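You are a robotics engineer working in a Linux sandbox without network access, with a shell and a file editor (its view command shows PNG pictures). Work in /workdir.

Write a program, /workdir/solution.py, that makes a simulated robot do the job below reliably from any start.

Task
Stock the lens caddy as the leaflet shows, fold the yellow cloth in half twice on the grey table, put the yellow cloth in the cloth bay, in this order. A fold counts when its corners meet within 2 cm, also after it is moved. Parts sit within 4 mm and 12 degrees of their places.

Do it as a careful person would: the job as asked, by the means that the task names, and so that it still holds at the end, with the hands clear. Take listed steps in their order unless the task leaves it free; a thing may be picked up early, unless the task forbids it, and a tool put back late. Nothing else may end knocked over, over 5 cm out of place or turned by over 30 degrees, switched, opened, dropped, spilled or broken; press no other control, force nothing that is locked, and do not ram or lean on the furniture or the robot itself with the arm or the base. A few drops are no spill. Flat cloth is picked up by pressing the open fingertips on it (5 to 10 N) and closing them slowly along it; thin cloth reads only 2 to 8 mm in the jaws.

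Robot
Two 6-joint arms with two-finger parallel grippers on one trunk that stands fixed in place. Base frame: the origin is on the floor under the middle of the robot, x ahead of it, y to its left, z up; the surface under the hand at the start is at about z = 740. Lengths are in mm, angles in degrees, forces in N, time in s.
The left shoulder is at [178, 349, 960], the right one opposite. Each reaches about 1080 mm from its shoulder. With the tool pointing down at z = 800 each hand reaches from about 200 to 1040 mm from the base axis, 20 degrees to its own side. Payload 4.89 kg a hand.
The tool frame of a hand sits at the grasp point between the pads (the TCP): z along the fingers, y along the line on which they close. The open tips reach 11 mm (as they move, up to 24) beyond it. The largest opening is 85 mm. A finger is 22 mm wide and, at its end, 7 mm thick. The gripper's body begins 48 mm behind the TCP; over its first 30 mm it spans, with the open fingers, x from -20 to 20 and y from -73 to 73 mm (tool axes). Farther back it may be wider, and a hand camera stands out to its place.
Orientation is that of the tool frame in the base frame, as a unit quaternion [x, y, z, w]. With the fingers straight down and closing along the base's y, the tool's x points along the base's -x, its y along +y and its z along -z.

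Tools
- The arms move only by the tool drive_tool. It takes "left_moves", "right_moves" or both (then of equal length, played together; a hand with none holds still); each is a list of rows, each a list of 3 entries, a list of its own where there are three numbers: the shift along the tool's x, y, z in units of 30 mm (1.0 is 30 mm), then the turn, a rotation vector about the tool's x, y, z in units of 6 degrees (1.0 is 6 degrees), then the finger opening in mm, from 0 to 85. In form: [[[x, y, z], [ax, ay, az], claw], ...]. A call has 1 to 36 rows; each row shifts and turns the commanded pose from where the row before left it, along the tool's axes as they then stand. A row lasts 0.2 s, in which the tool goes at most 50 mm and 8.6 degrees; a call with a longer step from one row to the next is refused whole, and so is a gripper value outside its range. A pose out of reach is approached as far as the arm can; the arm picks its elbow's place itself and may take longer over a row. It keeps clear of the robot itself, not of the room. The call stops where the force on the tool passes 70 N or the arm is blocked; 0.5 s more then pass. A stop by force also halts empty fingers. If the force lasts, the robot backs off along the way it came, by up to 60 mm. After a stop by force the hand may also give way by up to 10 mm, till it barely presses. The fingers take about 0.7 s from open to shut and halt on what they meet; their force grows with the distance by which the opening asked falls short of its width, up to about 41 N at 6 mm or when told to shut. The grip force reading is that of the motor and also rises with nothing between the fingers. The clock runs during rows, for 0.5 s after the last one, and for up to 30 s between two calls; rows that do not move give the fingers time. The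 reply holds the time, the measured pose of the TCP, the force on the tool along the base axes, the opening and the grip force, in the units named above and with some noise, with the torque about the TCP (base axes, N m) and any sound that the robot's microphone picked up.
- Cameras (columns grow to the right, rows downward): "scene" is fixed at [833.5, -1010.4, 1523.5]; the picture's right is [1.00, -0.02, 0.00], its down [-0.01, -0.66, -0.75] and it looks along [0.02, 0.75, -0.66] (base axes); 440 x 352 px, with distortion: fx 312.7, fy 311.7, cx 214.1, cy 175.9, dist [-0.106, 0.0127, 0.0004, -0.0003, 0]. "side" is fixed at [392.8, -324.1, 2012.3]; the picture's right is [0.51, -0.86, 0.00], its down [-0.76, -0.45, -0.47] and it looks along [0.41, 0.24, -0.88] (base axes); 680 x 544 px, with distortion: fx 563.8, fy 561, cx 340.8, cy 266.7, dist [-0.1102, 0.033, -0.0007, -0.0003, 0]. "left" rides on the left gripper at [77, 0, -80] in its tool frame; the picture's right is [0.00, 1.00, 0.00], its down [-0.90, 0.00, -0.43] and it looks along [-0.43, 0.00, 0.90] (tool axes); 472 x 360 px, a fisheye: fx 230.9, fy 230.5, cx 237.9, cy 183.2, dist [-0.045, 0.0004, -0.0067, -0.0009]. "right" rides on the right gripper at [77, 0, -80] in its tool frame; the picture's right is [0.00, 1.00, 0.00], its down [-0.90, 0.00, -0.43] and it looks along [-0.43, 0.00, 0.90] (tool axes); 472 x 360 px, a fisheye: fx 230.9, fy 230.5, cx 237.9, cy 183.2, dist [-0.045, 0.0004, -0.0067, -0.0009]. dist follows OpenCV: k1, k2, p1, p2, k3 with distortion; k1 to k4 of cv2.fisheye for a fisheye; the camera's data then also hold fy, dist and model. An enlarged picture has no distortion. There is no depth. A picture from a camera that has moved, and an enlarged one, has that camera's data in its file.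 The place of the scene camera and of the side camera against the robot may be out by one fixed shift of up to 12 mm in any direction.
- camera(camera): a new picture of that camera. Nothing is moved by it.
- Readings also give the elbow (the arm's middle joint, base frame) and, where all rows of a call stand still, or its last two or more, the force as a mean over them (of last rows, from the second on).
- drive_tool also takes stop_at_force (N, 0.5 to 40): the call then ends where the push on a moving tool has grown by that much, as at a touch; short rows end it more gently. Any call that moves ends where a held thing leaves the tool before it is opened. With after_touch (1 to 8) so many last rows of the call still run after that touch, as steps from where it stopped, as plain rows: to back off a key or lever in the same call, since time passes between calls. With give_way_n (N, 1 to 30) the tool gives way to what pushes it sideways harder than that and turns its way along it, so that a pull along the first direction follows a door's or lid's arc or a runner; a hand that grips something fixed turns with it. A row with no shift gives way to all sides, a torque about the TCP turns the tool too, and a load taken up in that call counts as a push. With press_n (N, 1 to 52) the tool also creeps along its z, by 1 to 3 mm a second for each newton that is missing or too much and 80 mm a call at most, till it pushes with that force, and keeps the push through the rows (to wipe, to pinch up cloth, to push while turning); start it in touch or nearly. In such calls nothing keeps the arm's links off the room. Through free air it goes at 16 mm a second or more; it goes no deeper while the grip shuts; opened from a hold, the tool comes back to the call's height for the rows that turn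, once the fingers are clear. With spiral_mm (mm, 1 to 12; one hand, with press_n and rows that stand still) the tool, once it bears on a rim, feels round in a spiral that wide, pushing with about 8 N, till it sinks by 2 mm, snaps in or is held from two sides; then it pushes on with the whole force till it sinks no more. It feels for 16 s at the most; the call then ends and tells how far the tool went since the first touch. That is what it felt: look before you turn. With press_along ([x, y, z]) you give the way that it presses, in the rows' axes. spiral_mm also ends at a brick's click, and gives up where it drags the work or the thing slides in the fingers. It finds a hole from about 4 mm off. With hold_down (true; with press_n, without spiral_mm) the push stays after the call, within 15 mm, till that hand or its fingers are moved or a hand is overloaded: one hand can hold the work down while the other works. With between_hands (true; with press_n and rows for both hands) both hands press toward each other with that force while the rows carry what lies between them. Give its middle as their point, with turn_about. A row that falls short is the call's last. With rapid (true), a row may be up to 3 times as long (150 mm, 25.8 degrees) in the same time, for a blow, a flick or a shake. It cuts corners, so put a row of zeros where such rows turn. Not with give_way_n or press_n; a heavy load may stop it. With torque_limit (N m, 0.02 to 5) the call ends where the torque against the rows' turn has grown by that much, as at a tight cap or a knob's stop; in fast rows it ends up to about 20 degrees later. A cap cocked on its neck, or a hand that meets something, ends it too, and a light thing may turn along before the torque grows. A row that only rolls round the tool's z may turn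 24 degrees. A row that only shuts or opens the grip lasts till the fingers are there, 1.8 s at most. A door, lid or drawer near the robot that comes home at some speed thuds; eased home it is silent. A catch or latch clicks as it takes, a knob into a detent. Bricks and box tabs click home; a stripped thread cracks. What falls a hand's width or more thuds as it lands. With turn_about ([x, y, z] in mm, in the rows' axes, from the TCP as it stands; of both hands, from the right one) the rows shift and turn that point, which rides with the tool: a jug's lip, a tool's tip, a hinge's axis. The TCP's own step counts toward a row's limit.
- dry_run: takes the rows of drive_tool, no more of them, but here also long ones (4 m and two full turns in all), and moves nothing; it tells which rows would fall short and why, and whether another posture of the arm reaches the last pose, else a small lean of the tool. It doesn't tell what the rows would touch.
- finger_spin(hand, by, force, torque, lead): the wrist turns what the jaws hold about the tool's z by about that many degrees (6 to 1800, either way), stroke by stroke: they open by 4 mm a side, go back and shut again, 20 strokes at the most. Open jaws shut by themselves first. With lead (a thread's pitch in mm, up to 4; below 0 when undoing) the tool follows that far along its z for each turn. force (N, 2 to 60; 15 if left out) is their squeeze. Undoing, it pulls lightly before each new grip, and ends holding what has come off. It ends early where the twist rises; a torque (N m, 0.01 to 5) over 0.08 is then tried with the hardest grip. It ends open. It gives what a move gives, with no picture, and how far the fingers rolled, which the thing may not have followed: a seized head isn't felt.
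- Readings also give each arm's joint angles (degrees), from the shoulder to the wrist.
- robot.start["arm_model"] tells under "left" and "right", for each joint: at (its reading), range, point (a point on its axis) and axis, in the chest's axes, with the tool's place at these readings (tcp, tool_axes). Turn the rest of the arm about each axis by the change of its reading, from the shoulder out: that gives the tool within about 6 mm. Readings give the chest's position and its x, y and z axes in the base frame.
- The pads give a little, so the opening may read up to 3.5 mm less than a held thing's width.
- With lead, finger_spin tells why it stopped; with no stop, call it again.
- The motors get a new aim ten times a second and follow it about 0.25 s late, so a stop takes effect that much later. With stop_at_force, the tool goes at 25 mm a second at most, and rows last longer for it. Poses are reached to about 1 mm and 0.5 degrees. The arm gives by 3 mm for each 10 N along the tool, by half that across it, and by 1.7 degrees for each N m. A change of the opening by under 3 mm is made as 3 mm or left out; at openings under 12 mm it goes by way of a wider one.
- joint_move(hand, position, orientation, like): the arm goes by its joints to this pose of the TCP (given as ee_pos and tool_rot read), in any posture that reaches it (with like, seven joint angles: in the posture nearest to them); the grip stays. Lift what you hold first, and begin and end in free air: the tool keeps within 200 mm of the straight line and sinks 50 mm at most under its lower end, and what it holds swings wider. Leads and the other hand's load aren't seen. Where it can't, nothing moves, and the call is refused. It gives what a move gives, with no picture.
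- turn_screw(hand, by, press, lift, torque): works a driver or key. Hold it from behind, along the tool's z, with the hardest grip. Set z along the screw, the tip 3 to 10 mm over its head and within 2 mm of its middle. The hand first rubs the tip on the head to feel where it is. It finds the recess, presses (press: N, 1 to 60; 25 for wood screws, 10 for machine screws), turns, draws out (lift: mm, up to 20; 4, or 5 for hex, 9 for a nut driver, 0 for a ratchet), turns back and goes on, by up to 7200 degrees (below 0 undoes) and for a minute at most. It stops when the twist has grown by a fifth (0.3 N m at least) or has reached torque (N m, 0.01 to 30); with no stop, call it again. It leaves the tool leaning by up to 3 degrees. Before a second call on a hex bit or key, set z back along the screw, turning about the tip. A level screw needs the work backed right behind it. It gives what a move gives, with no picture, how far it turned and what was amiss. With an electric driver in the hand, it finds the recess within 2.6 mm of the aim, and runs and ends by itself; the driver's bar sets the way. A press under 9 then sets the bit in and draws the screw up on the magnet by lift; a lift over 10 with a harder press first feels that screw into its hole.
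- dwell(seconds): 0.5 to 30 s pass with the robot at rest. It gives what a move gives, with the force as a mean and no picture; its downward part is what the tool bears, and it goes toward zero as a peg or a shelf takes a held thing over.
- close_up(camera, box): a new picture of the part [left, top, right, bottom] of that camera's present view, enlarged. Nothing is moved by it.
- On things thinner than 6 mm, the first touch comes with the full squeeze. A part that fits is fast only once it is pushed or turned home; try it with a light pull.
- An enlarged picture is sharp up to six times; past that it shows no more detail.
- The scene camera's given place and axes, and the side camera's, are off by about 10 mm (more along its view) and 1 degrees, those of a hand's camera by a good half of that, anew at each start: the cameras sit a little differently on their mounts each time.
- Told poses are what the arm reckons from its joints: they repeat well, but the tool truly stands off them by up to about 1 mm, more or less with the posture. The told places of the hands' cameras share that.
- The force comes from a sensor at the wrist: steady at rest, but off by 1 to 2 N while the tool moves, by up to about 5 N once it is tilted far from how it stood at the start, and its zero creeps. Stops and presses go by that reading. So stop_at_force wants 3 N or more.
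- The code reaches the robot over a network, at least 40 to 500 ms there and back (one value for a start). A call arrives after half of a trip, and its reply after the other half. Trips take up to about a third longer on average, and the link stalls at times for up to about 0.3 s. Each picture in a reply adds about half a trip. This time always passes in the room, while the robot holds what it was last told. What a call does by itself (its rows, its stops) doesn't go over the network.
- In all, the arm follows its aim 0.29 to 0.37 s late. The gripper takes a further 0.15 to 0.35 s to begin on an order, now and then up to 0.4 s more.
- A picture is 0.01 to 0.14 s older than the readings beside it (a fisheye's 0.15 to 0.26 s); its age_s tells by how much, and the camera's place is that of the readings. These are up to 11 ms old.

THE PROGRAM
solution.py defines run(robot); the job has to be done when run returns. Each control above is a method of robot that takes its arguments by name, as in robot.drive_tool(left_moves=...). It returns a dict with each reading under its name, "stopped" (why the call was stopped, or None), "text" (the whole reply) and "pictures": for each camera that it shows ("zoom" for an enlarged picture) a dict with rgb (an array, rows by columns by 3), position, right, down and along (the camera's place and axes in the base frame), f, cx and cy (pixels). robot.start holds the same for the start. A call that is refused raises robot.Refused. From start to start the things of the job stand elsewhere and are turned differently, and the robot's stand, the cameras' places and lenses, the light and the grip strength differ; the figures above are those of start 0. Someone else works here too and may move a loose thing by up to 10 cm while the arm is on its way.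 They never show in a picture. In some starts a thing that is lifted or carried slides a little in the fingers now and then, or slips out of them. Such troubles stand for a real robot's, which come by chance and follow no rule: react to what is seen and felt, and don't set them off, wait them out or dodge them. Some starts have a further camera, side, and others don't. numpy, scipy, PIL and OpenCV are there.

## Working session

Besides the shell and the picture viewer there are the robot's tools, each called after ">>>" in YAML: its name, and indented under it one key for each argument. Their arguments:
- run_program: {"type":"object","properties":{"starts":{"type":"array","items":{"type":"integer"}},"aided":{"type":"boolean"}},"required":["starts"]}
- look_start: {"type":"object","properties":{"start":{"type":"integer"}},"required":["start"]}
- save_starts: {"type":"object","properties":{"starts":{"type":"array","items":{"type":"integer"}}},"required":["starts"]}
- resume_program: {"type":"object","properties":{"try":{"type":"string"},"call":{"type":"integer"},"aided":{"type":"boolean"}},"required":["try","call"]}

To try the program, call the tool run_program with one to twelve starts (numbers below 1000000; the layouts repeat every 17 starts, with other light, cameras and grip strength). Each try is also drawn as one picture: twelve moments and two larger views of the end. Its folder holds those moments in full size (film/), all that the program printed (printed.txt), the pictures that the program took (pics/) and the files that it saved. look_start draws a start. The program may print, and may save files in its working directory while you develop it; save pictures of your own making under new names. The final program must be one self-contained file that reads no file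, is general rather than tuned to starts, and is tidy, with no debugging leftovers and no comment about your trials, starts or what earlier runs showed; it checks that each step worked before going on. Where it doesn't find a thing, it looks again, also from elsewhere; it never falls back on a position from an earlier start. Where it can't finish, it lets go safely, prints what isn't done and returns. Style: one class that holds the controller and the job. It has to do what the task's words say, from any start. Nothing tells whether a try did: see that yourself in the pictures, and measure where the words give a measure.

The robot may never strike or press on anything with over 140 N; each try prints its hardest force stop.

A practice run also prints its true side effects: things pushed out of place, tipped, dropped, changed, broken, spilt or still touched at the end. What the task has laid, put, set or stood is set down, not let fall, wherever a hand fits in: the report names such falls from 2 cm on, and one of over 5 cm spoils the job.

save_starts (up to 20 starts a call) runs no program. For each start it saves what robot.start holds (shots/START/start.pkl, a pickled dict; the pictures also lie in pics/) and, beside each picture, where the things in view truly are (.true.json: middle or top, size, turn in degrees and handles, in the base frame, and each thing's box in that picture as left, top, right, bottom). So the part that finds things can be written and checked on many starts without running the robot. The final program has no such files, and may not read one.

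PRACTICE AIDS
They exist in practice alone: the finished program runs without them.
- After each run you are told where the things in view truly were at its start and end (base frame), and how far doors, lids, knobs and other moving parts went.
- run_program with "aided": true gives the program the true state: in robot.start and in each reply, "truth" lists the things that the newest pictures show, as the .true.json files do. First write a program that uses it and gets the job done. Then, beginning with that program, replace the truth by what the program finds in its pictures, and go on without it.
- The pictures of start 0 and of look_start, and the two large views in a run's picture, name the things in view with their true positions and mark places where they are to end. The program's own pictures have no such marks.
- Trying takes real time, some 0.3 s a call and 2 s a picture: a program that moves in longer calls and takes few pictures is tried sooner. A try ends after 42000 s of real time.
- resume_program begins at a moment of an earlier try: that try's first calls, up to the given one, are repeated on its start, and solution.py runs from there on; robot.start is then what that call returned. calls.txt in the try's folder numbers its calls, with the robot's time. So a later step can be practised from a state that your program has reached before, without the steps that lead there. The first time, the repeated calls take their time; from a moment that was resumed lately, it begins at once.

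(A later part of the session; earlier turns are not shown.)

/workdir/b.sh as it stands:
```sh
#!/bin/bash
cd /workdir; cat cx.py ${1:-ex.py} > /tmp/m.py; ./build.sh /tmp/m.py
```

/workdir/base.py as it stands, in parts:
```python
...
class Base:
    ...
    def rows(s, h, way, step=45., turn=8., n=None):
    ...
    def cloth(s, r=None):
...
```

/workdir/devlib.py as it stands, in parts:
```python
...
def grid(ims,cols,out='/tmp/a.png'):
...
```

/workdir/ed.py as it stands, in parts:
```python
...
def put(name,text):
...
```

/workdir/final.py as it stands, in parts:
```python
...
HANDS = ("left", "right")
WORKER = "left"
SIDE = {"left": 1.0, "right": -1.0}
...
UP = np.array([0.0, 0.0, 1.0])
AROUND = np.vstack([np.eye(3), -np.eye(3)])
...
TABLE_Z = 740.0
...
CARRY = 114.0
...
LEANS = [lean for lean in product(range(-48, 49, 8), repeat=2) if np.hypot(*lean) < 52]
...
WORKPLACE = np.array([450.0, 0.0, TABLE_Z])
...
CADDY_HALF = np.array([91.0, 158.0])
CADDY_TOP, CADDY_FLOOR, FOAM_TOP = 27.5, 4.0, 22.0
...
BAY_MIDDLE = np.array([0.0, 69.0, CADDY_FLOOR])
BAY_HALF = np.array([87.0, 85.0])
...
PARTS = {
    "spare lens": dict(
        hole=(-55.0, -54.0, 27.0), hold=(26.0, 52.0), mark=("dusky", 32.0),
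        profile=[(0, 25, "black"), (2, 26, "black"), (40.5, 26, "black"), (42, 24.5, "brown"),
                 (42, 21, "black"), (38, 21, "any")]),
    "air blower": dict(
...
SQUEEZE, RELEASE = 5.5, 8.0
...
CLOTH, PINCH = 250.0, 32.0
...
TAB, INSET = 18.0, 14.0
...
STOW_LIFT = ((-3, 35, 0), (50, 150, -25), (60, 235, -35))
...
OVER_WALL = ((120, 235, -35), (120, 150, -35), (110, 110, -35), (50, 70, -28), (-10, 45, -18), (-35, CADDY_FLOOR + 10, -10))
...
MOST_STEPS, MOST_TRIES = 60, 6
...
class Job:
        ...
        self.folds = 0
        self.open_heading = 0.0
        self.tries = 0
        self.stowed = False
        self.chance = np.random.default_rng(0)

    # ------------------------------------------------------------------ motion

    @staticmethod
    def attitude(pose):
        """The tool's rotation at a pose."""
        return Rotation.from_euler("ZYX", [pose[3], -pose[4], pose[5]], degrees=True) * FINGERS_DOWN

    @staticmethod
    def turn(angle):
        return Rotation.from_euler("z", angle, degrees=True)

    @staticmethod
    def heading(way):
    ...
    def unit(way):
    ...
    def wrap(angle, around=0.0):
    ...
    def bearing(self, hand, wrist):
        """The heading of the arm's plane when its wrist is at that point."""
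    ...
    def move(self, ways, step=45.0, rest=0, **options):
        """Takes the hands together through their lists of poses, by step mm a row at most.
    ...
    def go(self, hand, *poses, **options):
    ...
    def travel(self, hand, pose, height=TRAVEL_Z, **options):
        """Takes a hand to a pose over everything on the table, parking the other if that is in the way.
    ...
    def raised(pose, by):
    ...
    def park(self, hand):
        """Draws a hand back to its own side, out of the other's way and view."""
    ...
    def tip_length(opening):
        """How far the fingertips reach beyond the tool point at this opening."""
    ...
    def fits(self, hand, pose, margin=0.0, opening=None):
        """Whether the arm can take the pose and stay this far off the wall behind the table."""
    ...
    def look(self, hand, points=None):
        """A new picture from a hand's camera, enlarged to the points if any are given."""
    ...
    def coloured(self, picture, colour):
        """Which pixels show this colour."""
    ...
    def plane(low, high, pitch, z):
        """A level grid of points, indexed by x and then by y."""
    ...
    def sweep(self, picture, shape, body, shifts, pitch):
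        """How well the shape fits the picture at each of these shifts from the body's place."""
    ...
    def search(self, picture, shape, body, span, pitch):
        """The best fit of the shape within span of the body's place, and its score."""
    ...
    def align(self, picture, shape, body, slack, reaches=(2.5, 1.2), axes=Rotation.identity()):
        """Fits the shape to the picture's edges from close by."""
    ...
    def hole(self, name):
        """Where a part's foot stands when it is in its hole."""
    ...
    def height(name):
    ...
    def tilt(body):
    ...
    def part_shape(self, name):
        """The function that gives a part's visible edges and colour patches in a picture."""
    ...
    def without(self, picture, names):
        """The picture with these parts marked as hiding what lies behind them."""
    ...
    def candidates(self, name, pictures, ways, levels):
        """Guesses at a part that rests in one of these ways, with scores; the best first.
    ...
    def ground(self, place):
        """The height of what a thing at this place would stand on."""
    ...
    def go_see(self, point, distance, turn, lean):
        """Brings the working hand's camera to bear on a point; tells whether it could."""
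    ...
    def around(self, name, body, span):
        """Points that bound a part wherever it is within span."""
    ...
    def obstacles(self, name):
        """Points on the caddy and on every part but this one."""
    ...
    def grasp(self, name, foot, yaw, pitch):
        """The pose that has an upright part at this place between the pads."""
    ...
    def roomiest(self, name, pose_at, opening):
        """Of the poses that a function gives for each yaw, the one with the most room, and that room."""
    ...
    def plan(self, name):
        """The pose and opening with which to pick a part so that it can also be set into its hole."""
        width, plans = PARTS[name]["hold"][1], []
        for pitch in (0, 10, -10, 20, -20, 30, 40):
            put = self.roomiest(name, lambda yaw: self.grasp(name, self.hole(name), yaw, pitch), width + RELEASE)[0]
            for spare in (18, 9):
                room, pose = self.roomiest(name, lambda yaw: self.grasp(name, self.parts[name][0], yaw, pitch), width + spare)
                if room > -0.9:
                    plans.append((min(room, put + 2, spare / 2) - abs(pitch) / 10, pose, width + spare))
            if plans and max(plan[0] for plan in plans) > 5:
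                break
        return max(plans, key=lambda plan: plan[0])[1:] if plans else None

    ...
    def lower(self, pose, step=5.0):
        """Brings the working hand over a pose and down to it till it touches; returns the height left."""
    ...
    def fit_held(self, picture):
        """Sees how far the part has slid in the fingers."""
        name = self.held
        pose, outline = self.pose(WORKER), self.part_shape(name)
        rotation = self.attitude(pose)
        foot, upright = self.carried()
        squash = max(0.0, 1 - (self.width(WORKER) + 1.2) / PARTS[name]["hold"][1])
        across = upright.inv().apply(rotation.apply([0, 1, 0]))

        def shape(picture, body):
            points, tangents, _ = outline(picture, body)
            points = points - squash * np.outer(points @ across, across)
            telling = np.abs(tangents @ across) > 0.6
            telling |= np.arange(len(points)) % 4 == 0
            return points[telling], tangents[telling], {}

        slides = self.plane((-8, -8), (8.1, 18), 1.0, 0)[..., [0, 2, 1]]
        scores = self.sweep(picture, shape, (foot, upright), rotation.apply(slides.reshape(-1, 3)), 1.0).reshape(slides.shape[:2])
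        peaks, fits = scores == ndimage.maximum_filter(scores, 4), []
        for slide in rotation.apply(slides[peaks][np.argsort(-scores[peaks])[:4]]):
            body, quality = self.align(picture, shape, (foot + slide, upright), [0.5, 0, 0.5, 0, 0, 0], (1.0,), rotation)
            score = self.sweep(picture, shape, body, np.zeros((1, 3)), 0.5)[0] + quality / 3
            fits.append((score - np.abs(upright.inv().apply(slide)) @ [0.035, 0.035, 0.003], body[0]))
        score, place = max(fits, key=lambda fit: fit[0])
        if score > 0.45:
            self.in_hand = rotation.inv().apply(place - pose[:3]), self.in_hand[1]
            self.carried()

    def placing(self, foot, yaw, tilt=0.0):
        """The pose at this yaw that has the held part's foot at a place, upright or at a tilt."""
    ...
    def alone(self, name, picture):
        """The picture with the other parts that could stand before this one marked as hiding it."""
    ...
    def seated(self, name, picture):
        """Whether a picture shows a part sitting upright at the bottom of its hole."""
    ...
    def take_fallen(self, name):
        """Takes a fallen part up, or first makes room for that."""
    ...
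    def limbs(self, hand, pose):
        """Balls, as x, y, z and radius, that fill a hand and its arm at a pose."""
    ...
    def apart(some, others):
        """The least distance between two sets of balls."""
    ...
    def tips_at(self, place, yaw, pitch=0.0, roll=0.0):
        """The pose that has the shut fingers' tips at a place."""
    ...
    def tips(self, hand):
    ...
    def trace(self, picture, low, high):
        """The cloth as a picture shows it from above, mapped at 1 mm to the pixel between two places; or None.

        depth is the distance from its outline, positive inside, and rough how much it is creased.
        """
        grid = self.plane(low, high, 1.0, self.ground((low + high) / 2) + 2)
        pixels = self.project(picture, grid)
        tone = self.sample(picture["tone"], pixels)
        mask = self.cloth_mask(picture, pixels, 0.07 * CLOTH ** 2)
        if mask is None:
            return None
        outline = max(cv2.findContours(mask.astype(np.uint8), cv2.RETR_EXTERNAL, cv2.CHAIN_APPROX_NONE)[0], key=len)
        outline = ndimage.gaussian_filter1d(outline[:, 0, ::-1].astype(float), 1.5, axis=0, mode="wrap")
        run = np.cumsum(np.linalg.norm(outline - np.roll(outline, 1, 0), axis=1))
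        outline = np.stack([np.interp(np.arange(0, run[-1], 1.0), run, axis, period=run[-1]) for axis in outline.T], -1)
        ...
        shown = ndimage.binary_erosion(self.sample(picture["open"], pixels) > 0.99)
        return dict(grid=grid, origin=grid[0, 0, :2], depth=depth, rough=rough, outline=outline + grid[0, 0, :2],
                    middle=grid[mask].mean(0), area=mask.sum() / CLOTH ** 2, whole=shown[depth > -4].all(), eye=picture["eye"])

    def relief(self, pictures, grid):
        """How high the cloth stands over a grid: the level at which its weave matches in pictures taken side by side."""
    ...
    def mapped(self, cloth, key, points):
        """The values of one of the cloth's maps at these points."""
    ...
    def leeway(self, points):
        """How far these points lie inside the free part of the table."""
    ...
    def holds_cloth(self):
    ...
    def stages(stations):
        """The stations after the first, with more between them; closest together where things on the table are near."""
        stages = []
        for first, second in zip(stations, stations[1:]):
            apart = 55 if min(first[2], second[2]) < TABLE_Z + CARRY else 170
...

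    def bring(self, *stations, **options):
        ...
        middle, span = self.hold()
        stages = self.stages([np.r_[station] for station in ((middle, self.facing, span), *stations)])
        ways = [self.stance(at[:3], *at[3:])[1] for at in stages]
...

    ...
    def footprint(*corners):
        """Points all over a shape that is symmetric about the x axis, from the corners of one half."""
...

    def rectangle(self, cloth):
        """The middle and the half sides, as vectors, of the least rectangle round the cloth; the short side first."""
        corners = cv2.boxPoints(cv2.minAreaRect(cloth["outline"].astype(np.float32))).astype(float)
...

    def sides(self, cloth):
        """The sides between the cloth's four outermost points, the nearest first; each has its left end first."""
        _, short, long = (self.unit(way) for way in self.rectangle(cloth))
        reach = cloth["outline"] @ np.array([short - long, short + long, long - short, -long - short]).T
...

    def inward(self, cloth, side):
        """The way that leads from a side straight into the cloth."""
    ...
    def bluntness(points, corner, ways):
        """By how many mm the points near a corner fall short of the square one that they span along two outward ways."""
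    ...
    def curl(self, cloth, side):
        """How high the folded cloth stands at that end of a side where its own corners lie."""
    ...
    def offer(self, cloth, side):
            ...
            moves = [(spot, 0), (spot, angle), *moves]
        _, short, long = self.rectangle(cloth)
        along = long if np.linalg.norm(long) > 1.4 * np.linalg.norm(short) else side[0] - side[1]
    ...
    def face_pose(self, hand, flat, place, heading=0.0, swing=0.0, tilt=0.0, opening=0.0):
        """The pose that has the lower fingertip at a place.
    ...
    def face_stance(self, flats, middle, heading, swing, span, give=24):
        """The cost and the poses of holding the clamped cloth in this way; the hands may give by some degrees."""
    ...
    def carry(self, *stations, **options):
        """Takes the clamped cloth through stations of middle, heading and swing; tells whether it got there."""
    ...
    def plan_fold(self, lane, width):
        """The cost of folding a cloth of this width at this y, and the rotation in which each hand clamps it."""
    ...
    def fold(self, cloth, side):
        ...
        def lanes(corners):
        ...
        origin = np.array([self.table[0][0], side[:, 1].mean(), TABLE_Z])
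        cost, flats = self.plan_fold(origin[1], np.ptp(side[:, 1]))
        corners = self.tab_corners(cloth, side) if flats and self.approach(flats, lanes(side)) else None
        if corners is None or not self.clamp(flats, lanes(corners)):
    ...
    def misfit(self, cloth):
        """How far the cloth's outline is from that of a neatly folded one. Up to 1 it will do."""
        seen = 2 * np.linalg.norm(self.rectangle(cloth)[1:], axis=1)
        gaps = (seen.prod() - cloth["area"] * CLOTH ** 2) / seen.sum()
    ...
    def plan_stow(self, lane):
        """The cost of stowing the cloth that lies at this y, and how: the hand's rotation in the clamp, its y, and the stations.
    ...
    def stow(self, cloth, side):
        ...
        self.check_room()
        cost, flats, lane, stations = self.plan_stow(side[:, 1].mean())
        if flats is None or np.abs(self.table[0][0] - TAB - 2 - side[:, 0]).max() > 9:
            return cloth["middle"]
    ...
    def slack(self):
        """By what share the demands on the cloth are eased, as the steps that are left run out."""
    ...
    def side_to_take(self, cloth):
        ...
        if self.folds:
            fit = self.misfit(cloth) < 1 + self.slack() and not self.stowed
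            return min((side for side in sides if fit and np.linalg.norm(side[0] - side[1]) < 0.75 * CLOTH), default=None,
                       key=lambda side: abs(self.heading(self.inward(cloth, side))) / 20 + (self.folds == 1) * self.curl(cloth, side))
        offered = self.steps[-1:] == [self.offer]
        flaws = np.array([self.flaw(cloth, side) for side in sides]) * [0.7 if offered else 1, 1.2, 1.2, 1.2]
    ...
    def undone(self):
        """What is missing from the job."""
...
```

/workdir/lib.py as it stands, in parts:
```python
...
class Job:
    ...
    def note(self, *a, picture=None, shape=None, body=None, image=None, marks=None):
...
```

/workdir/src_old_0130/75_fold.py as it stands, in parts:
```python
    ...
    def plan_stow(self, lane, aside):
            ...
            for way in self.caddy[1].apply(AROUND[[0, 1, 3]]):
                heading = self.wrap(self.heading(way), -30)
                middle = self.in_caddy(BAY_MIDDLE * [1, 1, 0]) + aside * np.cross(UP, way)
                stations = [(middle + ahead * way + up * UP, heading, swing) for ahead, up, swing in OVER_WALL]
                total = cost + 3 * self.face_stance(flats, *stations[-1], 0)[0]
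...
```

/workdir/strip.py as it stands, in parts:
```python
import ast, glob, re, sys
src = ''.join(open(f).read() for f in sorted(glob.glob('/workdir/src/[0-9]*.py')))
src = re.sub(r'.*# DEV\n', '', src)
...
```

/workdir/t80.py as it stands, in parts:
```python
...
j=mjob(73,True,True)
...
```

```bash
cd /workdir && grep -E 'GIVE UP' -B3 runs/04[5-8]*/log.txt | grep -E "free corners|GIVE" | cut -c6-200 | sed 's/log.txt//' | cut -c1-150 | head -50; python3 strip.py >/dev/null; awk 'length>120 {print FILENAME": "FNR": "$0}' final.py | cut -d: -f2- 
```

```text
046_start60/- 2502  682.6 c365  free corners 0 blunt [29.0,6.0] shifts [[13.8,-16.8],[0.4,0.9]] err [[10.2,6.3,27.0]] [[5.4,-2.0,12.0]]
046_start60/: 2502  682.6 c365  GIVE UP 1.60 1.60
046_start61/- 3944  988.2 c441  free corners 0 blunt [4.0,3.0] shifts [[14.2,-3.2],[19.9,-7.6]] err [[-0.2,2.2,3.0]] [[-1.5,-1.0,1.0]]
046_start61/: 3944  988.2 c441  GIVE UP 1.60 1.60
046_start63/: 4465 1081.5 c571  GIVE UP 3.20
046_start66/: 4087 1020.6 c515  GIVE UP 2.00 2.00
047_start74/- 2961  866.6 c371  free corners 0 blunt [7.2,13.5,9.4,-4.8] shifts [[2.1,8.9],[4.2,18.3]] err [[-1.0,2.3,1.0]] [[2.4,-2.5,1.0]]
047_start74/: 2961  866.6 c371  GIVE UP 1.50 1.50
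047_start75/- 3683  986.8 c492  free corners 0 blunt [11.2,10.0,21.1,-2.9] shifts [[-14.3,-22.6],[6.1,0.1]] err [[7.7,6.4,16.0]] [[-0.5,-1.2,1.0]]
047_start75/: 3683  986.8 c492  GIVE UP 1.60 2.10
047_start75/- 4545 1137.6 c576  free corners 0 blunt [5.1,26.7,10.0,4.8] shifts [[-2.1,1.4],[13.8,3.5]] err [[-1.9,1.3,1.0]] [[-6.0,-5.6,20.0]]
047_start75/: 4545 1137.6 c576  GIVE UP 1.60 1.60
047_start77/- 6487 1476.7 c782  free corners 0 blunt [8.5,17.9,5.0,3.2] shifts [[-1.3,-6.5],[12.2,-0.8]] err [[2.0,3.5,11.0]] [[4.2,5.5,11.0]]
047_start77/: 6487 1476.7 c782  GIVE UP 1.60 1.60
048_start90/- 4506 1072.9 c517  free corners 0 blunt [10.4,6.6,19.8,-12.9] shifts [[-3.9,0.9],[-22.2,21.4]] err [[0.4,4.0,4.0]] [[5.4,-4.9,9.0]]
048_start90/: 4506 1072.9 c517  GIVE UP 1.50 1.50
048_start91/- 3475  703.2 c368  free corners 0 blunt [2.3,1.3,85.0,48.2] shifts [[10.0,-65.3],[57.2,27.1]] err [[-1.0,0.8,4.0]] [[44.2,-77.2,1.0]]
048_start91/: 3475  703.2 c368  GIVE UP 1.60 1.90
048_start95/- 4284  872.2 c392  free corners 1 blunt [14.5,10.7,-14.8] shifts [[-5.8,9.8],[-10.5,20.8]] err [[1.4,0.6,6.0],[8.4,9.6,1.0]] [[9.0,110.7,
048_start95/: 4284  872.2 c392  GIVE UP 2.50 2.00
 120: # Where a fold is given up: over the edge again to lay it out flat, or, if it has slipped from a hand, up and down over the table.
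 126: OVER_WALL = ((120, 235, -35), (120, 150, -35), (110, 110, -35), (50, 70, -28), (-10, 45, -18), (-35, CADDY_FLOOR + 10, -10))
 348:                 poses = {hand: self.pose(hand) + np.r_[self.chance.uniform(-35, 35), SIDE[hand] * self.chance.uniform(0, 50),
 351:                 if all(self.fits(*hand, -8) for hand in poses.items()) and self.apart(np.vstack(balls), self.clutter) > 0:
 515:             return ((hue - first) % 360 < last - first + 14 * sheen) & (saturation > pale - 0.2 * sheen) & (value > dark)
 856:             foam = FOAM_TOP - CADDY_FLOOR + 1 if sunk and self.ground(body[0]) > TABLE_Z and self.tilt(body) < 15 else -1
 966:         found = sorted(found + self.candidates(name, pictures, [(0, 0)], [PARTS[name]["mark"][1]]), key=lambda entry: -entry[0])
 1137:                 room, pose = self.roomiest(name, lambda yaw: self.grasp(name, self.parts[name][0], yaw, pitch), width + spare)
 1238:         scores = self.sweep(picture, shape, (foot, upright), rotation.apply(slides.reshape(-1, 3)), 1.0).reshape(slides.shape[:2])
 1241:             body, quality = self.align(picture, shape, (foot + slide, upright), [0.5, 0, 0.5, 0, 0, 0], (1.0,), rotation)
 1261:             room, pose = self.roomiest(name, lambda yaw: self.placing(self.hole(name), yaw), PARTS[name]["hold"][1] + RELEASE)
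 1292:         return self.without(picture, [other for other in self.parts if other != name and self.height(other) > self.height(name) - 25])
 1296:         score = self.search(self.alone(name, picture), self.part_shape(name), (self.hole(name), Rotation.identity()), 6, 2.0)[1]
 1315:             if self.go_see(home[0] + 40 * UP, 240, turn, 15) and self.seated(name, self.look(WORKER, self.around(name, home, 15))):
 1326:         return places[np.argsort(np.linalg.norm(places - self.pose(WORKER)[:3], axis=1) / 20 - np.minimum(free, wanted))]
 1329:         """Stands the held part on the table. If it can't be turned so far, it is laid there so that next time it can."""
 1536:                     middle=grid[mask].mean(0), area=mask.sum() / CLOTH ** 2, whole=shown[depth > -4].all(), eye=picture["eye"])
 1539:         """How high the cloth stands over a grid: the level at which its weave matches in pictures taken side by side."""
 1541:         layers = [np.dstack([np.log(picture["rgb"][..., :2].mean(-1) + 8), picture["open"] * self.coloured(picture, "yellow")])
 1556:         return np.where((at < 0.62 * np.median(costs, 0)) & (ndimage.uniform_filter(1.0 * glare, 15) < 0.4), height, 0.0)
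 1647:         walls = (np.abs(outside + 2) < 2) | (outside < 0) & (np.abs(local[..., 1] - BAY_MIDDLE[1] + BAY_HALF[1] + 2) < 2)
 1735:             self.pinched[hand] = dict(side=np.sign((pose[:3] - middle) @ across), twist=pose[3] - heading, pitch=pose[4],
 1774:                               self.tips_at(place, yaw, pitch, roll)) for pitch, roll in LEANS if sideways * abs(roll) < 150]
 1795:         self.facing = stages[-1][3] + np.mean([self.pose(hand)[3] - ways[-1][hand][3] for hand in self.pinched]) * bool(stopped)
 1831:         """Lays the cloth, which hangs this deep, out by drawing it along the table; tells whether that went as planned."""
 1848:         ends = self.plane(self.table[0] + [reach, 0], [self.table[0][0] + reach + 1, self.table[1][1]], 20.0, TABLE_Z)[0]
 1862:             place = places[np.argmax(np.minimum(self.leeway(places), 150) - np.linalg.norm(places - WORKPLACE, axis=1) / 5)]
 1867:             self.move({hand: [self.raised(self.pose(hand), self.ground(middle) + 4 - self.tips(hand)[2])] for hand in hands},
 1893:         holds = [(0.12 + 0.3 * corner["trust"] - abs(corner["angle"] - 70) / 600 - 0.3 * corner["used"], [corner["place"]])
 1895:         ends = [(corner, dict(place=end, trust=0.0, clean=0.0, used=False)) for corner in corners for end in corner["ends"]]
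 1982:         return corners.mean(0), *sorted([(corners[1] - corners[0]) / 2, (corners[2] - corners[1]) / 2], key=np.linalg.norm)
 1999:         """By how many mm the points near a corner fall short of the square one that they span along two outward ways."""
 2008:         blunt = max(self.bluntness(cloth["outline"], corner, [-inward, self.unit(corner - line[20])]) for corner in side)
 2009:         flaws = (abs(np.linalg.norm(side[0] - side[1]) - 0.985 * CLOTH) / 11, blunt / 14, np.percentile(raised, 80) / 5.5,
 2010:                  np.abs(self.mapped(cloth, "depth", line)).max() / 14, np.percentile(self.mapped(cloth, "rough", band), 95) / 0.025)
 2051:                 cost = options[0][0] + 3 * (hand == "left") + abs(yaw + moves[-1][1] / 2 - self.bearing(hand, place)) / 60
 2083:         shape = np.vstack([shape, self.footprint((TAB, width / 2 + 15), (CLOTH if self.folds < 2 else width, width / 2 + 15))])
 2085:         costs = {lane: abs(lane - cloth["middle"][1]) / 12 + 2 * max(0, 20 - self.leeway(shape + [self.table[0][0], lane, 0]).min())
 2090:                 best = min(best, (costs[lane] + (self.plan_fold(lane, width) if self.folds < 2 else self.plan_stow(lane))[0], lane))
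 2130:         rotation = Rotation.from_euler("ZY", [heading, -swing], degrees=True) * flat * Rotation.from_euler("y", tilt, degrees=True)
 2134:         """Costs and poses at which a hand clamps the cloth at the table's edge, with its camera on one of these sides."""
 2139:                 options.append(((42 - lean) ** 2 / 4 + abs(tilt) / 3 + tilt ** 2 / 100, self.face_pose(hand, flat, place)))
 2153:         return [self.face_stance(flats, at[:3], *at[3:], span) for at in self.stages([np.r_[station] for station in stations])]
 2161:         return not self.move({hand: [way[hand] for way in ways] for hand in self.clamped}, **options) and self.holds_cloth()
 2172:             tips = np.array([[0, lower * opening / 2, self.tip_length(opening)] for opening in [self.opening[hand], *openings]])
 2173:             rows[hand] = [[(-step / 30).tolist(), [0, 0, 0], float(opening)] for step, opening in zip(np.diff(tips, axis=0), openings)]
 2179:         return {hand: [self.face_pose(hand, flat, np.array([self.table[0][0] + ahead, lanes[hand], TABLE_Z + up]), opening=85.0)
 2219:         cost, poses = self.easiest({hand: self.clamp_options(hand, lane + SIDE[hand] * span / 2, [SIDE[hand]]) for hand in HANDS})
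 2301:             flaws += [abs(np.linalg.norm(held[0] - held[1]) - np.linalg.norm(free[0] - free[1])), (free - guesses)[:, 0].max() - 9]
 2303:             if max(flaws) > most + 8 * self.slack() or not self.carry(*self.stations(way, meeting, heading), step=step, rest=3):
 2308:         """Lays the clamped cloth down behind the table's edge, where there is most room; returns the place near which it then lies."""
 2315:             plans.append((np.mean(costs) + max(costs) / 2 + abs(lane - self.station[0][1]) / 30 + max(0, 20 - room), stations))
 2329:         """The cost of stowing the cloth that lies at this y, and how: the hand's rotation in the clamp, its y, and the stations.
 2340:                     stations = self.stations(STOW_LIFT, origin) + self.stations(OVER_WALL, middle, self.wrap(self.heading(way), -30))
 2431:             return min((side for side in sides if fit and np.linalg.norm(side[0] - side[1]) < 0.75 * CLOTH), default=None,
 2432:                        key=lambda side: abs(self.heading(self.inward(cloth, side))) / 20 + (self.folds == 1) * self.curl(cloth, side))
```

```bash
cd /workdir && cat ed.py && cat > fmt1.py <<'EOF'
import glob
files = sorted(glob.glob('/workdir/src/[0-9]*.py'))
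def R(a, b):
    hits = [f for f in files if a in open(f).read()]
    assert len(hits) == 1 and open(hits[0]).read().count(a) == 1, (len(hits), a)
    s = open(hits[0]).read(); open(hits[0], 'w').write(s.replace(a, b))
R('''# Where a fold is given up: over the edge again to lay it out flat, or, if it has slipped from a hand, up and down over the table.''',
'''# Where a fold is given up: over the edge again to lay the cloth out flat, or, if it has slipped
# from a hand, up and down over the table.''')
R('''(50, 70, -28), (-10, 45, -18), (-35, CADDY''', '''(50, 70, -28), (-10, 45, -18),
             (-35, CADDY''')
R('''                poses = {hand: self.pose(hand) + np.r_[self.chance.uniform(-35, 35), SIDE[hand] * self.chance.uniform(0, 50),
                                                       self.chance.uniform(0, 20), 0, 0, 0] for hand in HANDS}
                balls = [self.limbs(*hand) for hand in poses.items()]
                if all(self.fits(*hand, -8) for hand in poses.items()) and self.apart(np.vstack(balls), self.clutter) > 0:
''', '''                shifts = self.chance.uniform([-35, 0, 0], [35, 50, 20], (2, 3)) * [[1, 1, 1], [1, -1, 1]]
                poses = {hand: self.pose(hand) + np.r_[shift, 0, 0, 0] for hand, shift in zip(HANDS, shifts)}
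                balls = [self.limbs(*hand) for hand in poses.items()]
                clear = self.apart(np.vstack(balls), self.clutter) > 0
                if clear and all(self.fits(*hand, -8) for hand in poses.items()):
''')
R('''            return ((hue - first) % 360 < last - first + 14 * sheen) & (saturation > pale - 0.2 * sheen) & (value > dark)
''', '''            tinted = (hue - first) % 360 < last - first + 14 * sheen
            return tinted & (saturation > pale - 0.2 * sheen) & (value > dark)
''')
R('''            foam = FOAM_TOP - CADDY_FLOOR + 1 if sunk and self.ground(body[0]) > TABLE_Z and self.tilt(body) < 15 else -1
''', '''            in_foam = sunk and self.ground(body[0]) > TABLE_Z and self.tilt(body) < 15
            foam = FOAM_TOP - CADDY_FLOOR + 1 if in_foam else -1
''')
R('''        found = sorted(found + self.candidates(name, pictures, [(0, 0)], [PARTS[name]["mark"][1]]), key=lambda entry: -entry[0])
''', '''        found += self.candidates(name, pictures, [(0, 0)], [PARTS[name]["mark"][1]])
        found.sort(key=lambda entry: -entry[0])
''')
R('''        width, plans = PARTS[name]["hold"][1], []
        for pitch in (0, 10, -10, 20, -20, 30, 40):''', '''        width, foot, plans = PARTS[name]["hold"][1], self.parts[name][0], []
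        for pitch in (0, 10, -10, 20, -20, 30, 40):''')
R('''lambda yaw: self.grasp(name, self.parts[name][0], yaw, pitch)''', '''lambda yaw: self.grasp(name, foot, yaw, pitch)''')
R('''        scores = self.sweep(picture, shape, (foot, upright), rotation.apply(slides.reshape(-1, 3)), 1.0).reshape(slides.shape[:2])
''', '''        scores = self.sweep(picture, shape, (foot, upright), rotation.apply(slides.reshape(-1, 3)), 1.0)
        scores = scores.reshape(slides.shape[:2])
''')
R('''            body, quality = self.align(picture, shape, (foot + slide, upright), [0.5, 0, 0.5, 0, 0, 0], (1.0,), rotation)
''', '''            body = foot + slide, upright
            body, quality = self.align(picture, shape, body, [0.5, 0, 0.5, 0, 0, 0], (1.0,), rotation)
''')
R('''        name = self.held
        for _ in range(2):
            room, pose = self.roomiest(name, lambda yaw: self.placing(self.hole(name), yaw), PARTS[name]["hold"][1] + RELEASE)
''', '''        name = self.held
        opening = PARTS[name]["hold"][1] + RELEASE
        for _ in range(2):
            room, pose = self.roomiest(name, lambda yaw: self.placing(self.hole(name), yaw), opening)
''')
R('''        return self.without(picture, [other for other in self.parts if other != name and self.height(other) > self.height(name) - 25])
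''', '''        tall = {other for other in self.parts if self.height(other) > self.height(name) - 25}
        return self.without(picture, tall - {name})
''')
R('''        score = self.search(self.alone(name, picture), self.part_shape(name), (self.hole(name), Rotation.identity()), 6, 2.0)[1]
''', '''        home = self.hole(name), Rotation.identity()
        score = self.search(self.alone(name, picture), self.part_shape(name), home, 6, 2.0)[1]
''')
R('''            if self.go_see(home[0] + 40 * UP, 240, turn, 15) and self.seated(name, self.look(WORKER, self.around(name, home, 15))):
''', '''            if (self.go_see(home[0] + 40 * UP, 240, turn, 15)
                    and self.seated(name, self.look(WORKER, self.around(name, home, 15)))):
''')
R('''        return places[np.argsort(np.linalg.norm(places - self.pose(WORKER)[:3], axis=1) / 20 - np.minimum(free, wanted))]
''', '''        far = np.linalg.norm(places - self.pose(WORKER)[:3], axis=1)
        return places[np.argsort(far / 20 - np.minimum(free, wanted))]
''')
R('''"""Stands the held part on the table. If it can't be turned so far, it is laid there so that next time it can."""''',
'''"""Stands the held part on the table, or, if it can't be turned so far, lays it so that it can next time."""''')
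R('''        return dict(grid=grid, origin=grid[0, 0, :2], depth=depth, rough=rough, outline=outline + grid[0, 0, :2],
                    middle=grid[mask].mean(0), area=mask.sum() / CLOTH ** 2, whole=shown[depth > -4].all(), eye=picture["eye"])
''', '''        return dict(grid=grid, origin=grid[0, 0, :2], depth=depth, rough=rough, outline=outline + grid[0, 0, :2],
                    middle=grid[mask].mean(0), area=mask.sum() / CLOTH ** 2, whole=shown[depth > -4].all(),
                    eye=picture["eye"])
''')
R('''"""How high the cloth stands over a grid: the level at which its weave matches in pictures taken side by side."""''',
'''"""How high the cloth stands over a grid: the level at which its weave matches in neighbouring pictures."""''')
R('''np.log(picture["rgb"][..., :2].mean(-1) + 8), picture["open"] * self.coloured(picture, "yellow")])
                  for picture in pictures]''', '''np.log(picture["rgb"][..., :2].mean(-1) + 8),
                             picture["open"] * self.coloured(picture, "yellow")]) for picture in pictures]''')
R('''        return np.where((at < 0.62 * np.median(costs, 0)) & (ndimage.uniform_filter(1.0 * glare, 15) < 0.4), height, 0.0)
''', '''        sure = (at < 0.62 * np.median(costs, 0)) & (ndimage.uniform_filter(1.0 * glare, 15) < 0.4)
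        return np.where(sure, height, 0.0)
''')
R('''        walls = (np.abs(outside + 2) < 2) | (outside < 0) & (np.abs(local[..., 1] - BAY_MIDDLE[1] + BAY_HALF[1] + 2) < 2)
''', '''        divider = (outside < 0) & (np.abs(local[..., 1] - BAY_MIDDLE[1] + BAY_HALF[1] + 2) < 2)
        walls = (np.abs(outside + 2) < 2) | divider
''')
R('''twist=pose[3] - heading, pitch=pose[4],
                                      slide=''', '''twist=pose[3] - heading,
                                      pitch=pose[4], slide=''')
R('''                              self.tips_at(place, yaw, pitch, roll)) for pitch, roll in LEANS if sideways * abs(roll) < 150]''',
'''                              self.tips_at(place, yaw, pitch, roll))
                             for pitch, roll in LEANS if sideways * abs(roll) < 150]''')
R('''        self.facing = stages[-1][3] + np.mean([self.pose(hand)[3] - ways[-1][hand][3] for hand in self.pinched]) * bool(stopped)
''', '''        self.facing = stages[-1][3]
        if stopped:
            self.facing += np.mean([self.pose(hand)[3] - ways[-1][hand][3] for hand in self.pinched])
''')
R('''"""Lays the cloth, which hangs this deep, out by drawing it along the table; tells whether that went as planned."""''',
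'''"""Lays the cloth, which hangs this deep, out by drawing it along the table; tells whether that worked."""''')
R('''        ends = self.plane(self.table[0] + [reach, 0], [self.table[0][0] + reach + 1, self.table[1][1]], 20.0, TABLE_Z)[0]
''', '''        ends = self.plane(self.table[0], self.table[1], 20.0, TABLE_Z)[0] + [reach, 0, 0]
''')
R('''            place = places[np.argmax(np.minimum(self.leeway(places), 150) - np.linalg.norm(places - WORKPLACE, axis=1) / 5)]
''', '''            far = np.linalg.norm(places - WORKPLACE, axis=1)
            place = places[np.argmax(np.minimum(self.leeway(places), 150) - far / 5)]
''')
R('''            self.move({hand: [self.raised(self.pose(hand), self.ground(middle) + 4 - self.tips(hand)[2])] for hand in hands},
                      step=5.0, stop_at_force=4)''', '''            self.move({hand: [self.raised(self.pose(hand), self.ground(middle) + 4 - self.tips(hand)[2])]
                       for hand in hands}, step=5.0, stop_at_force=4)''')
R('''- 0.3 * corner["used"], [corner["place"]])
                 for corner in corners]''', '''- 0.3 * corner["used"],
                  [corner["place"]]) for corner in corners]''')
R('''used=False)) for corner in corners for end in corner["ends"]]''', '''used=False))
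                for corner in corners for end in corner["ends"]]''')
R('''    def rectangle(self, cloth):
        """The middle and the half sides, as vectors, of the least rectangle round the cloth; the short side first."""''',
'''    @staticmethod
    def rectangle(cloth):
        """The sides, as vectors, of the least rectangle round the cloth; the short one first."""''')
R('''        return corners.mean(0), *sorted([(corners[1] - corners[0]) / 2, (corners[2] - corners[1]) / 2], key=np.linalg.norm)''',
'''        return sorted(np.diff(corners[:3], axis=0), key=np.linalg.norm)''')
R('''        _, short, long = (self.unit(way) for way in self.rectangle(cloth))''', '''        short, long = (self.unit(way) for way in self.rectangle(cloth))''')
R('''        _, short, long = self.rectangle(cloth)''', '''        short, long = self.rectangle(cloth)''')
R('''seen = 2 * np.linalg.norm(self.rectangle(cloth)[1:], axis=1)''', '''seen = np.linalg.norm(self.rectangle(cloth), axis=1)''')
R('''"""By how many mm the points near a corner fall short of the square one that they span along two outward ways."""''',
'''"""By how much the points near a corner fall short of the square one that they span along two outward ways."""''')
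R('''        blunt = max(self.bluntness(cloth["outline"], corner, [-inward, self.unit(corner - line[20])]) for corner in side)
        flaws = (abs(np.linalg.norm(side[0] - side[1]) - 0.985 * CLOTH) / 11, blunt / 14, np.percentile(raised, 80) / 5.5,
                 np.abs(self.mapped(cloth, "depth", line)).max() / 14, np.percentile(self.mapped(cloth, "rough", band), 95) / 0.025)
''', '''        flaws = (abs(np.linalg.norm(side[0] - side[1]) - 0.985 * CLOTH) / 11,
                 max(self.bluntness(cloth["outline"], end, [-inward, self.unit(end - line[20])]) for end in side) / 14,
                 np.percentile(raised, 80) / 5.5,
                 np.abs(self.mapped(cloth, "depth", line)).max() / 14,
                 np.percentile(self.mapped(cloth, "rough", band), 95) / 0.025)
''')
R('''                cost = options[0][0] + 3 * (hand == "left") + abs(yaw + moves[-1][1] / 2 - self.bearing(hand, place)) / 60
                plans.append((cost, hand, [pose for _, pose in options]))''',
'''                twisted = abs(yaw + moves[-1][1] / 2 - self.bearing(hand, place))
                plans.append((options[0][0] + 3 * (hand == "left") + twisted / 60, hand, [pose for _, pose in options]))''')
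R('''        shape = np.vstack([shape, self.footprint((TAB, width / 2 + 15), (CLOTH if self.folds < 2 else width, width / 2 + 15))])
        shape[:, 0] = np.maximum(shape[:, 0] - TAB, 40)
        costs = {lane: abs(lane - cloth["middle"][1]) / 12 + 2 * max(0, 20 - self.leeway(shape + [self.table[0][0], lane, 0]).min())
                 for lane in range(-300, 41, 20)}
''', '''        length, plan = (CLOTH, lambda lane: self.plan_fold(lane, width)) if self.folds < 2 else (width, self.plan_stow)
        shape = np.vstack([shape, self.footprint((TAB, width / 2 + 15), (length, width / 2 + 15))])
        shape[:, 0] = self.table[0][0] + np.maximum(shape[:, 0] - TAB, 40)
        costs = {lane: abs(lane - cloth["middle"][1]) / 12 + 2 * max(0, 20 - self.leeway(shape + [0, lane, 0]).min())
                 for lane in range(-300, 41, 20)}
''')
R('''(costs[lane] + (self.plan_fold(lane, width) if self.folds < 2 else self.plan_stow(lane))[0], lane))''', '''(costs[lane] + plan(lane)[0], lane))''')
R('''        rotation = Rotation.from_euler("ZY", [heading, -swing], degrees=True) * flat * Rotation.from_euler("y", tilt, degrees=True)
''', '''        tilted = flat * Rotation.from_euler("y", tilt, degrees=True)
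        rotation = Rotation.from_euler("ZY", [heading, -swing], degrees=True) * tilted
''')
R('''"""Costs and poses at which a hand clamps the cloth at the table's edge, with its camera on one of these sides."""''',
'''"""Costs and poses at which a hand clamps the cloth at the table's edge, its camera on one of these sides."""''')
R('''                options.append(((42 - lean) ** 2 / 4 + abs(tilt) / 3 + tilt ** 2 / 100, self.face_pose(hand, flat, place)))
''', '''                cost = (42 - lean) ** 2 / 4 + abs(tilt) / 3 + tilt ** 2 / 100
                options.append((cost, self.face_pose(hand, flat, place)))
''')
R('''        return [self.face_stance(flats, at[:3], *at[3:], span) for at in self.stages([np.r_[station] for station in stations])]
''', '''        return [self.face_stance(flats, at[:3], *at[3:], span) for at in self.stages(stations)]
''')
R('''self.stages([np.r_[station] for station in ((middle, self.facing, span), *stations)])''', '''self.stages([(middle, self.facing, span), *stations])''')
R('''        stages = []
        for first, second in zip(stations, stations[1:]):''', '''        stations, stages = [np.r_[station] for station in stations], []
        for first, second in zip(stations, stations[1:]):''')
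R('''        return not self.move({hand: [way[hand] for way in ways] for hand in self.clamped}, **options) and self.holds_cloth()
''', '''        stopped = self.move({hand: [way[hand] for way in ways] for hand in self.clamped}, **options)
        return not stopped and self.holds_cloth()
''')
R('''self.tip_length(opening)] for opening in [self.opening[hand], *openings]])
            rows[hand] = [[(-step / 30).tolist(), [0, 0, 0], float(opening)] for step,''', '''self.tip_length(opening)]
                             for opening in [self.opening[hand], *openings]])
            rows[hand] = [[(-step / 30).tolist(), [0, 0, 0], float(opening)]
                          for step,''')
R('''        return {hand: [self.face_pose(hand, flat, np.array([self.table[0][0] + ahead, lanes[hand], TABLE_Z + up]), opening=85.0)
                       for ahead, up in steps] for hand, flat in flats.items()}''',
'''        edge = np.array([self.table[0][0], 0, TABLE_Z])
        return {hand: [self.face_pose(hand, flat, edge + [ahead, lanes[hand], up], opening=85.0) for ahead, up in steps]
                for hand, flat in flats.items()}''')
R('''[SIDE[hand]]) for hand in HANDS})''', '''[SIDE[hand]])
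                                    for hand in HANDS})''')
R('''            flaws += [abs(np.linalg.norm(held[0] - held[1]) - np.linalg.norm(free[0] - free[1])), (free - guesses)[:, 0].max() - 9]
''', '''            flaws.append(abs(np.linalg.norm(held[0] - held[1]) - np.linalg.norm(free[0] - free[1])))
            flaws.append((free - guesses)[:, 0].max() - 9)
''')
R('''            if max(flaws) > most + 8 * self.slack() or not self.carry(*self.stations(way, meeting, heading), step=step, rest=3):
''', '''            if (max(flaws) > most + 8 * self.slack()
                    or not self.carry(*self.stations(way, meeting, heading), step=step, rest=3)):
''')
R('''"""Lays the clamped cloth down behind the table's edge, where there is most room; returns the place near which it then lies."""
        self.tries += 1
''', '''"""Lays the clamped cloth down where there is most room; returns the place near which it then lies."""
        # That shifts the layers of a cloth that is folded once, so it will have to be laid out anew.
        self.tries += MOST_TRIES if self.folds == 1 else 1
''')
R('''            plans.append((np.mean(costs) + max(costs) / 2 + abs(lane - self.station[0][1]) / 30 + max(0, 20 - room), stations))
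''', '''            cost = np.mean(costs) + max(costs) / 2 + abs(lane - self.station[0][1]) / 30 + max(0, 20 - room)
            plans.append((cost, stations))
''')
R('''"""The cost of stowing the cloth that lies at this y, and how: the hand's rotation in the clamp, its y, and the stations.
''', '''"""The cost of stowing the cloth from this y, the hand's rotation and y in the clamp, and the stations.
''')
R('''                    stations = self.stations(STOW_LIFT, origin) + self.stations(OVER_WALL, middle, self.wrap(self.heading(way), -30))
''', '''                    heading = self.wrap(self.heading(way), -30)
                    stations = self.stations(STOW_LIFT, origin) + self.stations(OVER_WALL, middle, heading)
''')
R('''            fit = self.misfit(cloth) < 1 + self.slack() and not self.stowed
            return min((side for side in sides if fit and np.linalg.norm(side[0] - side[1]) < 0.75 * CLOTH), default=None,
                       key=lambda side: abs(self.heading(self.inward(cloth, side))) / 20 + (self.folds == 1) * self.curl(cloth, side))
''', '''            if self.stowed or self.misfit(cloth) > 1 + self.slack():
                return None
            short = [side for side in sides if np.linalg.norm(side[0] - side[1]) < 0.75 * CLOTH]
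            return min(short, default=None, key=lambda side: (abs(self.heading(self.inward(cloth, side))) / 20
                                                              + (self.folds == 1) * self.curl(cloth, side)))
''')
R('''        cost, flats = self.plan_fold(origin[1], np.ptp(side[:, 1]))
        self.note("fold", cost,''', '''        _, flats = self.plan_fold(origin[1], np.ptp(side[:, 1]))
        self.note("fold", _,''')
R('''        cost, flats, lane, stations = self.plan_stow(side[:, 1].mean())
        self.note("stow", cost,''', '''        _, flats, lane, stations = self.plan_stow(side[:, 1].mean())
        self.note("stow", _,''')
EOF
python3 fmt1.py; python3 - <<'E'
from ed import *
put('nudge','''    def clearance(self, points, others):
        """How far these points lie from the others and from the caddy, and well within the table's edges."""
        walls = np.abs(self.caddy[1].inv().apply(points - self.caddy[0])[:, :2]) - CADDY_HALF
        edges = np.min([points[:, :2] - self.table[0], self.table[1] - points[:, :2]]) - 35
        return min(walls.max(1).min(), edges, np.linalg.norm(points[:, None] - others, axis=-1).min())

    def plan_nudge(self, name):
        """The first and last pose of a push with the shut fingertips that brings a part into the open, or None."""
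        foot, rotation = self.parts[name]
        surface, points, plans = self.surface(name, (foot, rotation)), self.obstacles(name), []
        middle, least = np.r_[surface.mean(0)[:2], TABLE_Z + 4], min(self.clearance(surface, points), 15) - 8
        for angle, aside, turn in product(range(0, 360, 30), (0, 11, -11), (90, -90)):
            way = self.turn(self.heading(rotation.apply(UP)) + angle).apply(AROUND[0])
            track = middle + aside * np.cross(UP, way) + np.arange(-80, 0, 2)[:, None] * way
            start = track[np.argmax(np.linalg.norm(track[:, None, :2] - surface[:, :2], axis=-1).min(1) < 19) - 1]
            pose = self.tips_at(start, self.wrap(self.heading(way) + turn, self.bearing(WORKER, start)))
            for length in range(0, 260, 20):
                end = pose + np.r_[length * way, 0, 0, 0]
                free = self.clearance(surface[::3] + max(0, length - 10) * way, points)
                if free < least or self.room(end, 0.0, points) < 1:
                    break
                plans += [(min(free, 65) - length / 15 - abs(aside) / 4, pose, end)] if length > 30 else []
        self.note("nudge", name, *max(plans, key=lambda plan: plan[0], default=[None]))
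        return max(plans, key=lambda plan: plan[0])[1:] if plans and self.ground(middle) == TABLE_Z else None

    def nudge(self, name):
        """Pushes a part that lies too close to other things away from them; tells whether the fingers get at it."""
        way = self.plan_nudge(name)
        if way is None:
            return False
        self.opening[WORKER] = 0.0
        if not self.travel(WORKER, self.raised(way[0], CARRY)) and self.lower(way[0]) < 4:
            self.go(WORKER, way[1], step=4.0, stop_at_force=6)
        self.go(WORKER, self.raised(self.pose(WORKER), CARRY), step=25.0)
        return True
''')
put('do','''    def attempt(self, step):
        """Tells whether a step ran to its end, and says why if it didn't."""
        try:
            step()
        except (self.Unfinished, self.robot.Refused, ArithmeticError, LookupError, ValueError) as trouble:
            print(f"{step.__name__} stopped: {trouble}")
            import traceback; self.note("UNFINISHED", trouble, traceback.format_exc())  # DEV
            return False
        return True

    def complete(self, step):
        """Tries a step up to three times, letting go safely after each failure; tells whether it ran to its end."""
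        for _ in range(3):
            if self.attempt(step):
                return True
            self.attempt(self.clear_hands)
        return False

    def do(self):
        """Does the job as far as it can be done, and tells what is left."""
        for step in (self.prepare, self.stock_caddy, self.check_stock, self.fold_and_stow, self.check_stock):
            if not self.complete(step):
                break
        self.attempt(self.clear_hands)
        print("Not done: " + "; ".join(self.undone()) if self.undone() else "The job is done.")
''')
E
python3 strip.py; awk 'length>120 {print FILENAME": "FNR": "$0}' final.py; ./b.sh e21.py; cat >> t80.py <<'E'
print('--- 84')
j.held=None; j.park('left'); j.caddy=(np.array([754.,225,740]),j.turn(-79)); j.table=np.array([[507,-690],[991,480.]])
j.parts={m:(j.hole(m),Rotation.identity()) for m in PARTS}
j.parts['inspection torch']=(np.array([667,326,751.]),Rotation.from_euler('ZY',[13.5,90],degrees=True)); t=time.time(); j.take_fallen('inspection torch'); print(time.time()-t)
E
python3 t80.py | grep -E "nudge|cpu|---|^[0-9]"; python3 mock2.py q 0 9
```

```text
import re
def sub(f,a,b):
    f='/workdir/src/'+f; s=open(f).read(); assert s.count(a)==1,(f,a,s.count(a)); open(f,'w').write(s.replace(a,b))
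def cut(name):
    """remove a method from whichever file has it; returns (file, position)"""
    import glob
    for f in glob.glob('/workdir/src/[0-9]*.py'):
        s=open(f).read(); m=re.search(r'(    @staticmethod\n)?    def '+name+r'\(.*?\n\n(?=    (def |@|# -)|\Z)',s,re.S)
        if m: open(f,'w').write(s[:m.start()]+s[m.end():]); return f,m.start()
    raise KeyError(name)
def put(name,text):
    f,i=cut(name); s=open(f).read(); open(f,'w').write(s[:i]+text.strip('\n')+'\n\n'+s[i:])
2547 lines; 0 over 120; longest 120
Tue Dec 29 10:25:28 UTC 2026
--- flush cases
nudge inspection torch -4.6 [873.5  55.5 768.3  94.    0.    0. ] [694.   43.  768.3  94.    0.    0. ]
cpu 1.5104610919952393
nudge lens brush 53.0 [668.6 170.  768.3   4.    0.    0. ] [681.2  -9.6 768.3   4.    0.    0. ]
cpu 2.4653332233428955
cpu 4.061725854873657
cpu 1.332251787185669
cpu 2.1881659030914307
--- 84
nudge inspection torch 12.4 [646.6 321.1 768.3 103.5   0.    0. ] [685.5 330.4 768.3 103.5   0.    0. ]
2.395941734313965
0|[ 602 -640]|cpu 21 sim 288|offer -260 w[99 99 99]|giveup w[99 -2 -4]|in w[99 53 -1]|turn -260 w[99 99 99]|fold1 c0 w[99 99 11]|offer -259 w[99 89 99]|fold2 c8 oh279 w[43 99  0]|offer -259 w[52 99 99]|stow c17 [('l', 97, 7, -42)] h-106 3s w[29  5  4]
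9|[ 452 -790]|cpu 19 sim 316|offer -220 w[99 99 99]|giveup w[49 -4 -1]|in w[51 44 50]|turn -220 w[99 69 42]|fold1 c31 w[49 55 -1]|offer -160 w[46 40 33]|fold2 c30 oh99 w[43 62  7]|offer -160 w[47 59 19]|stow c10 [('l', -90, 0, 38)] h98 1s w[99  3  1]
```

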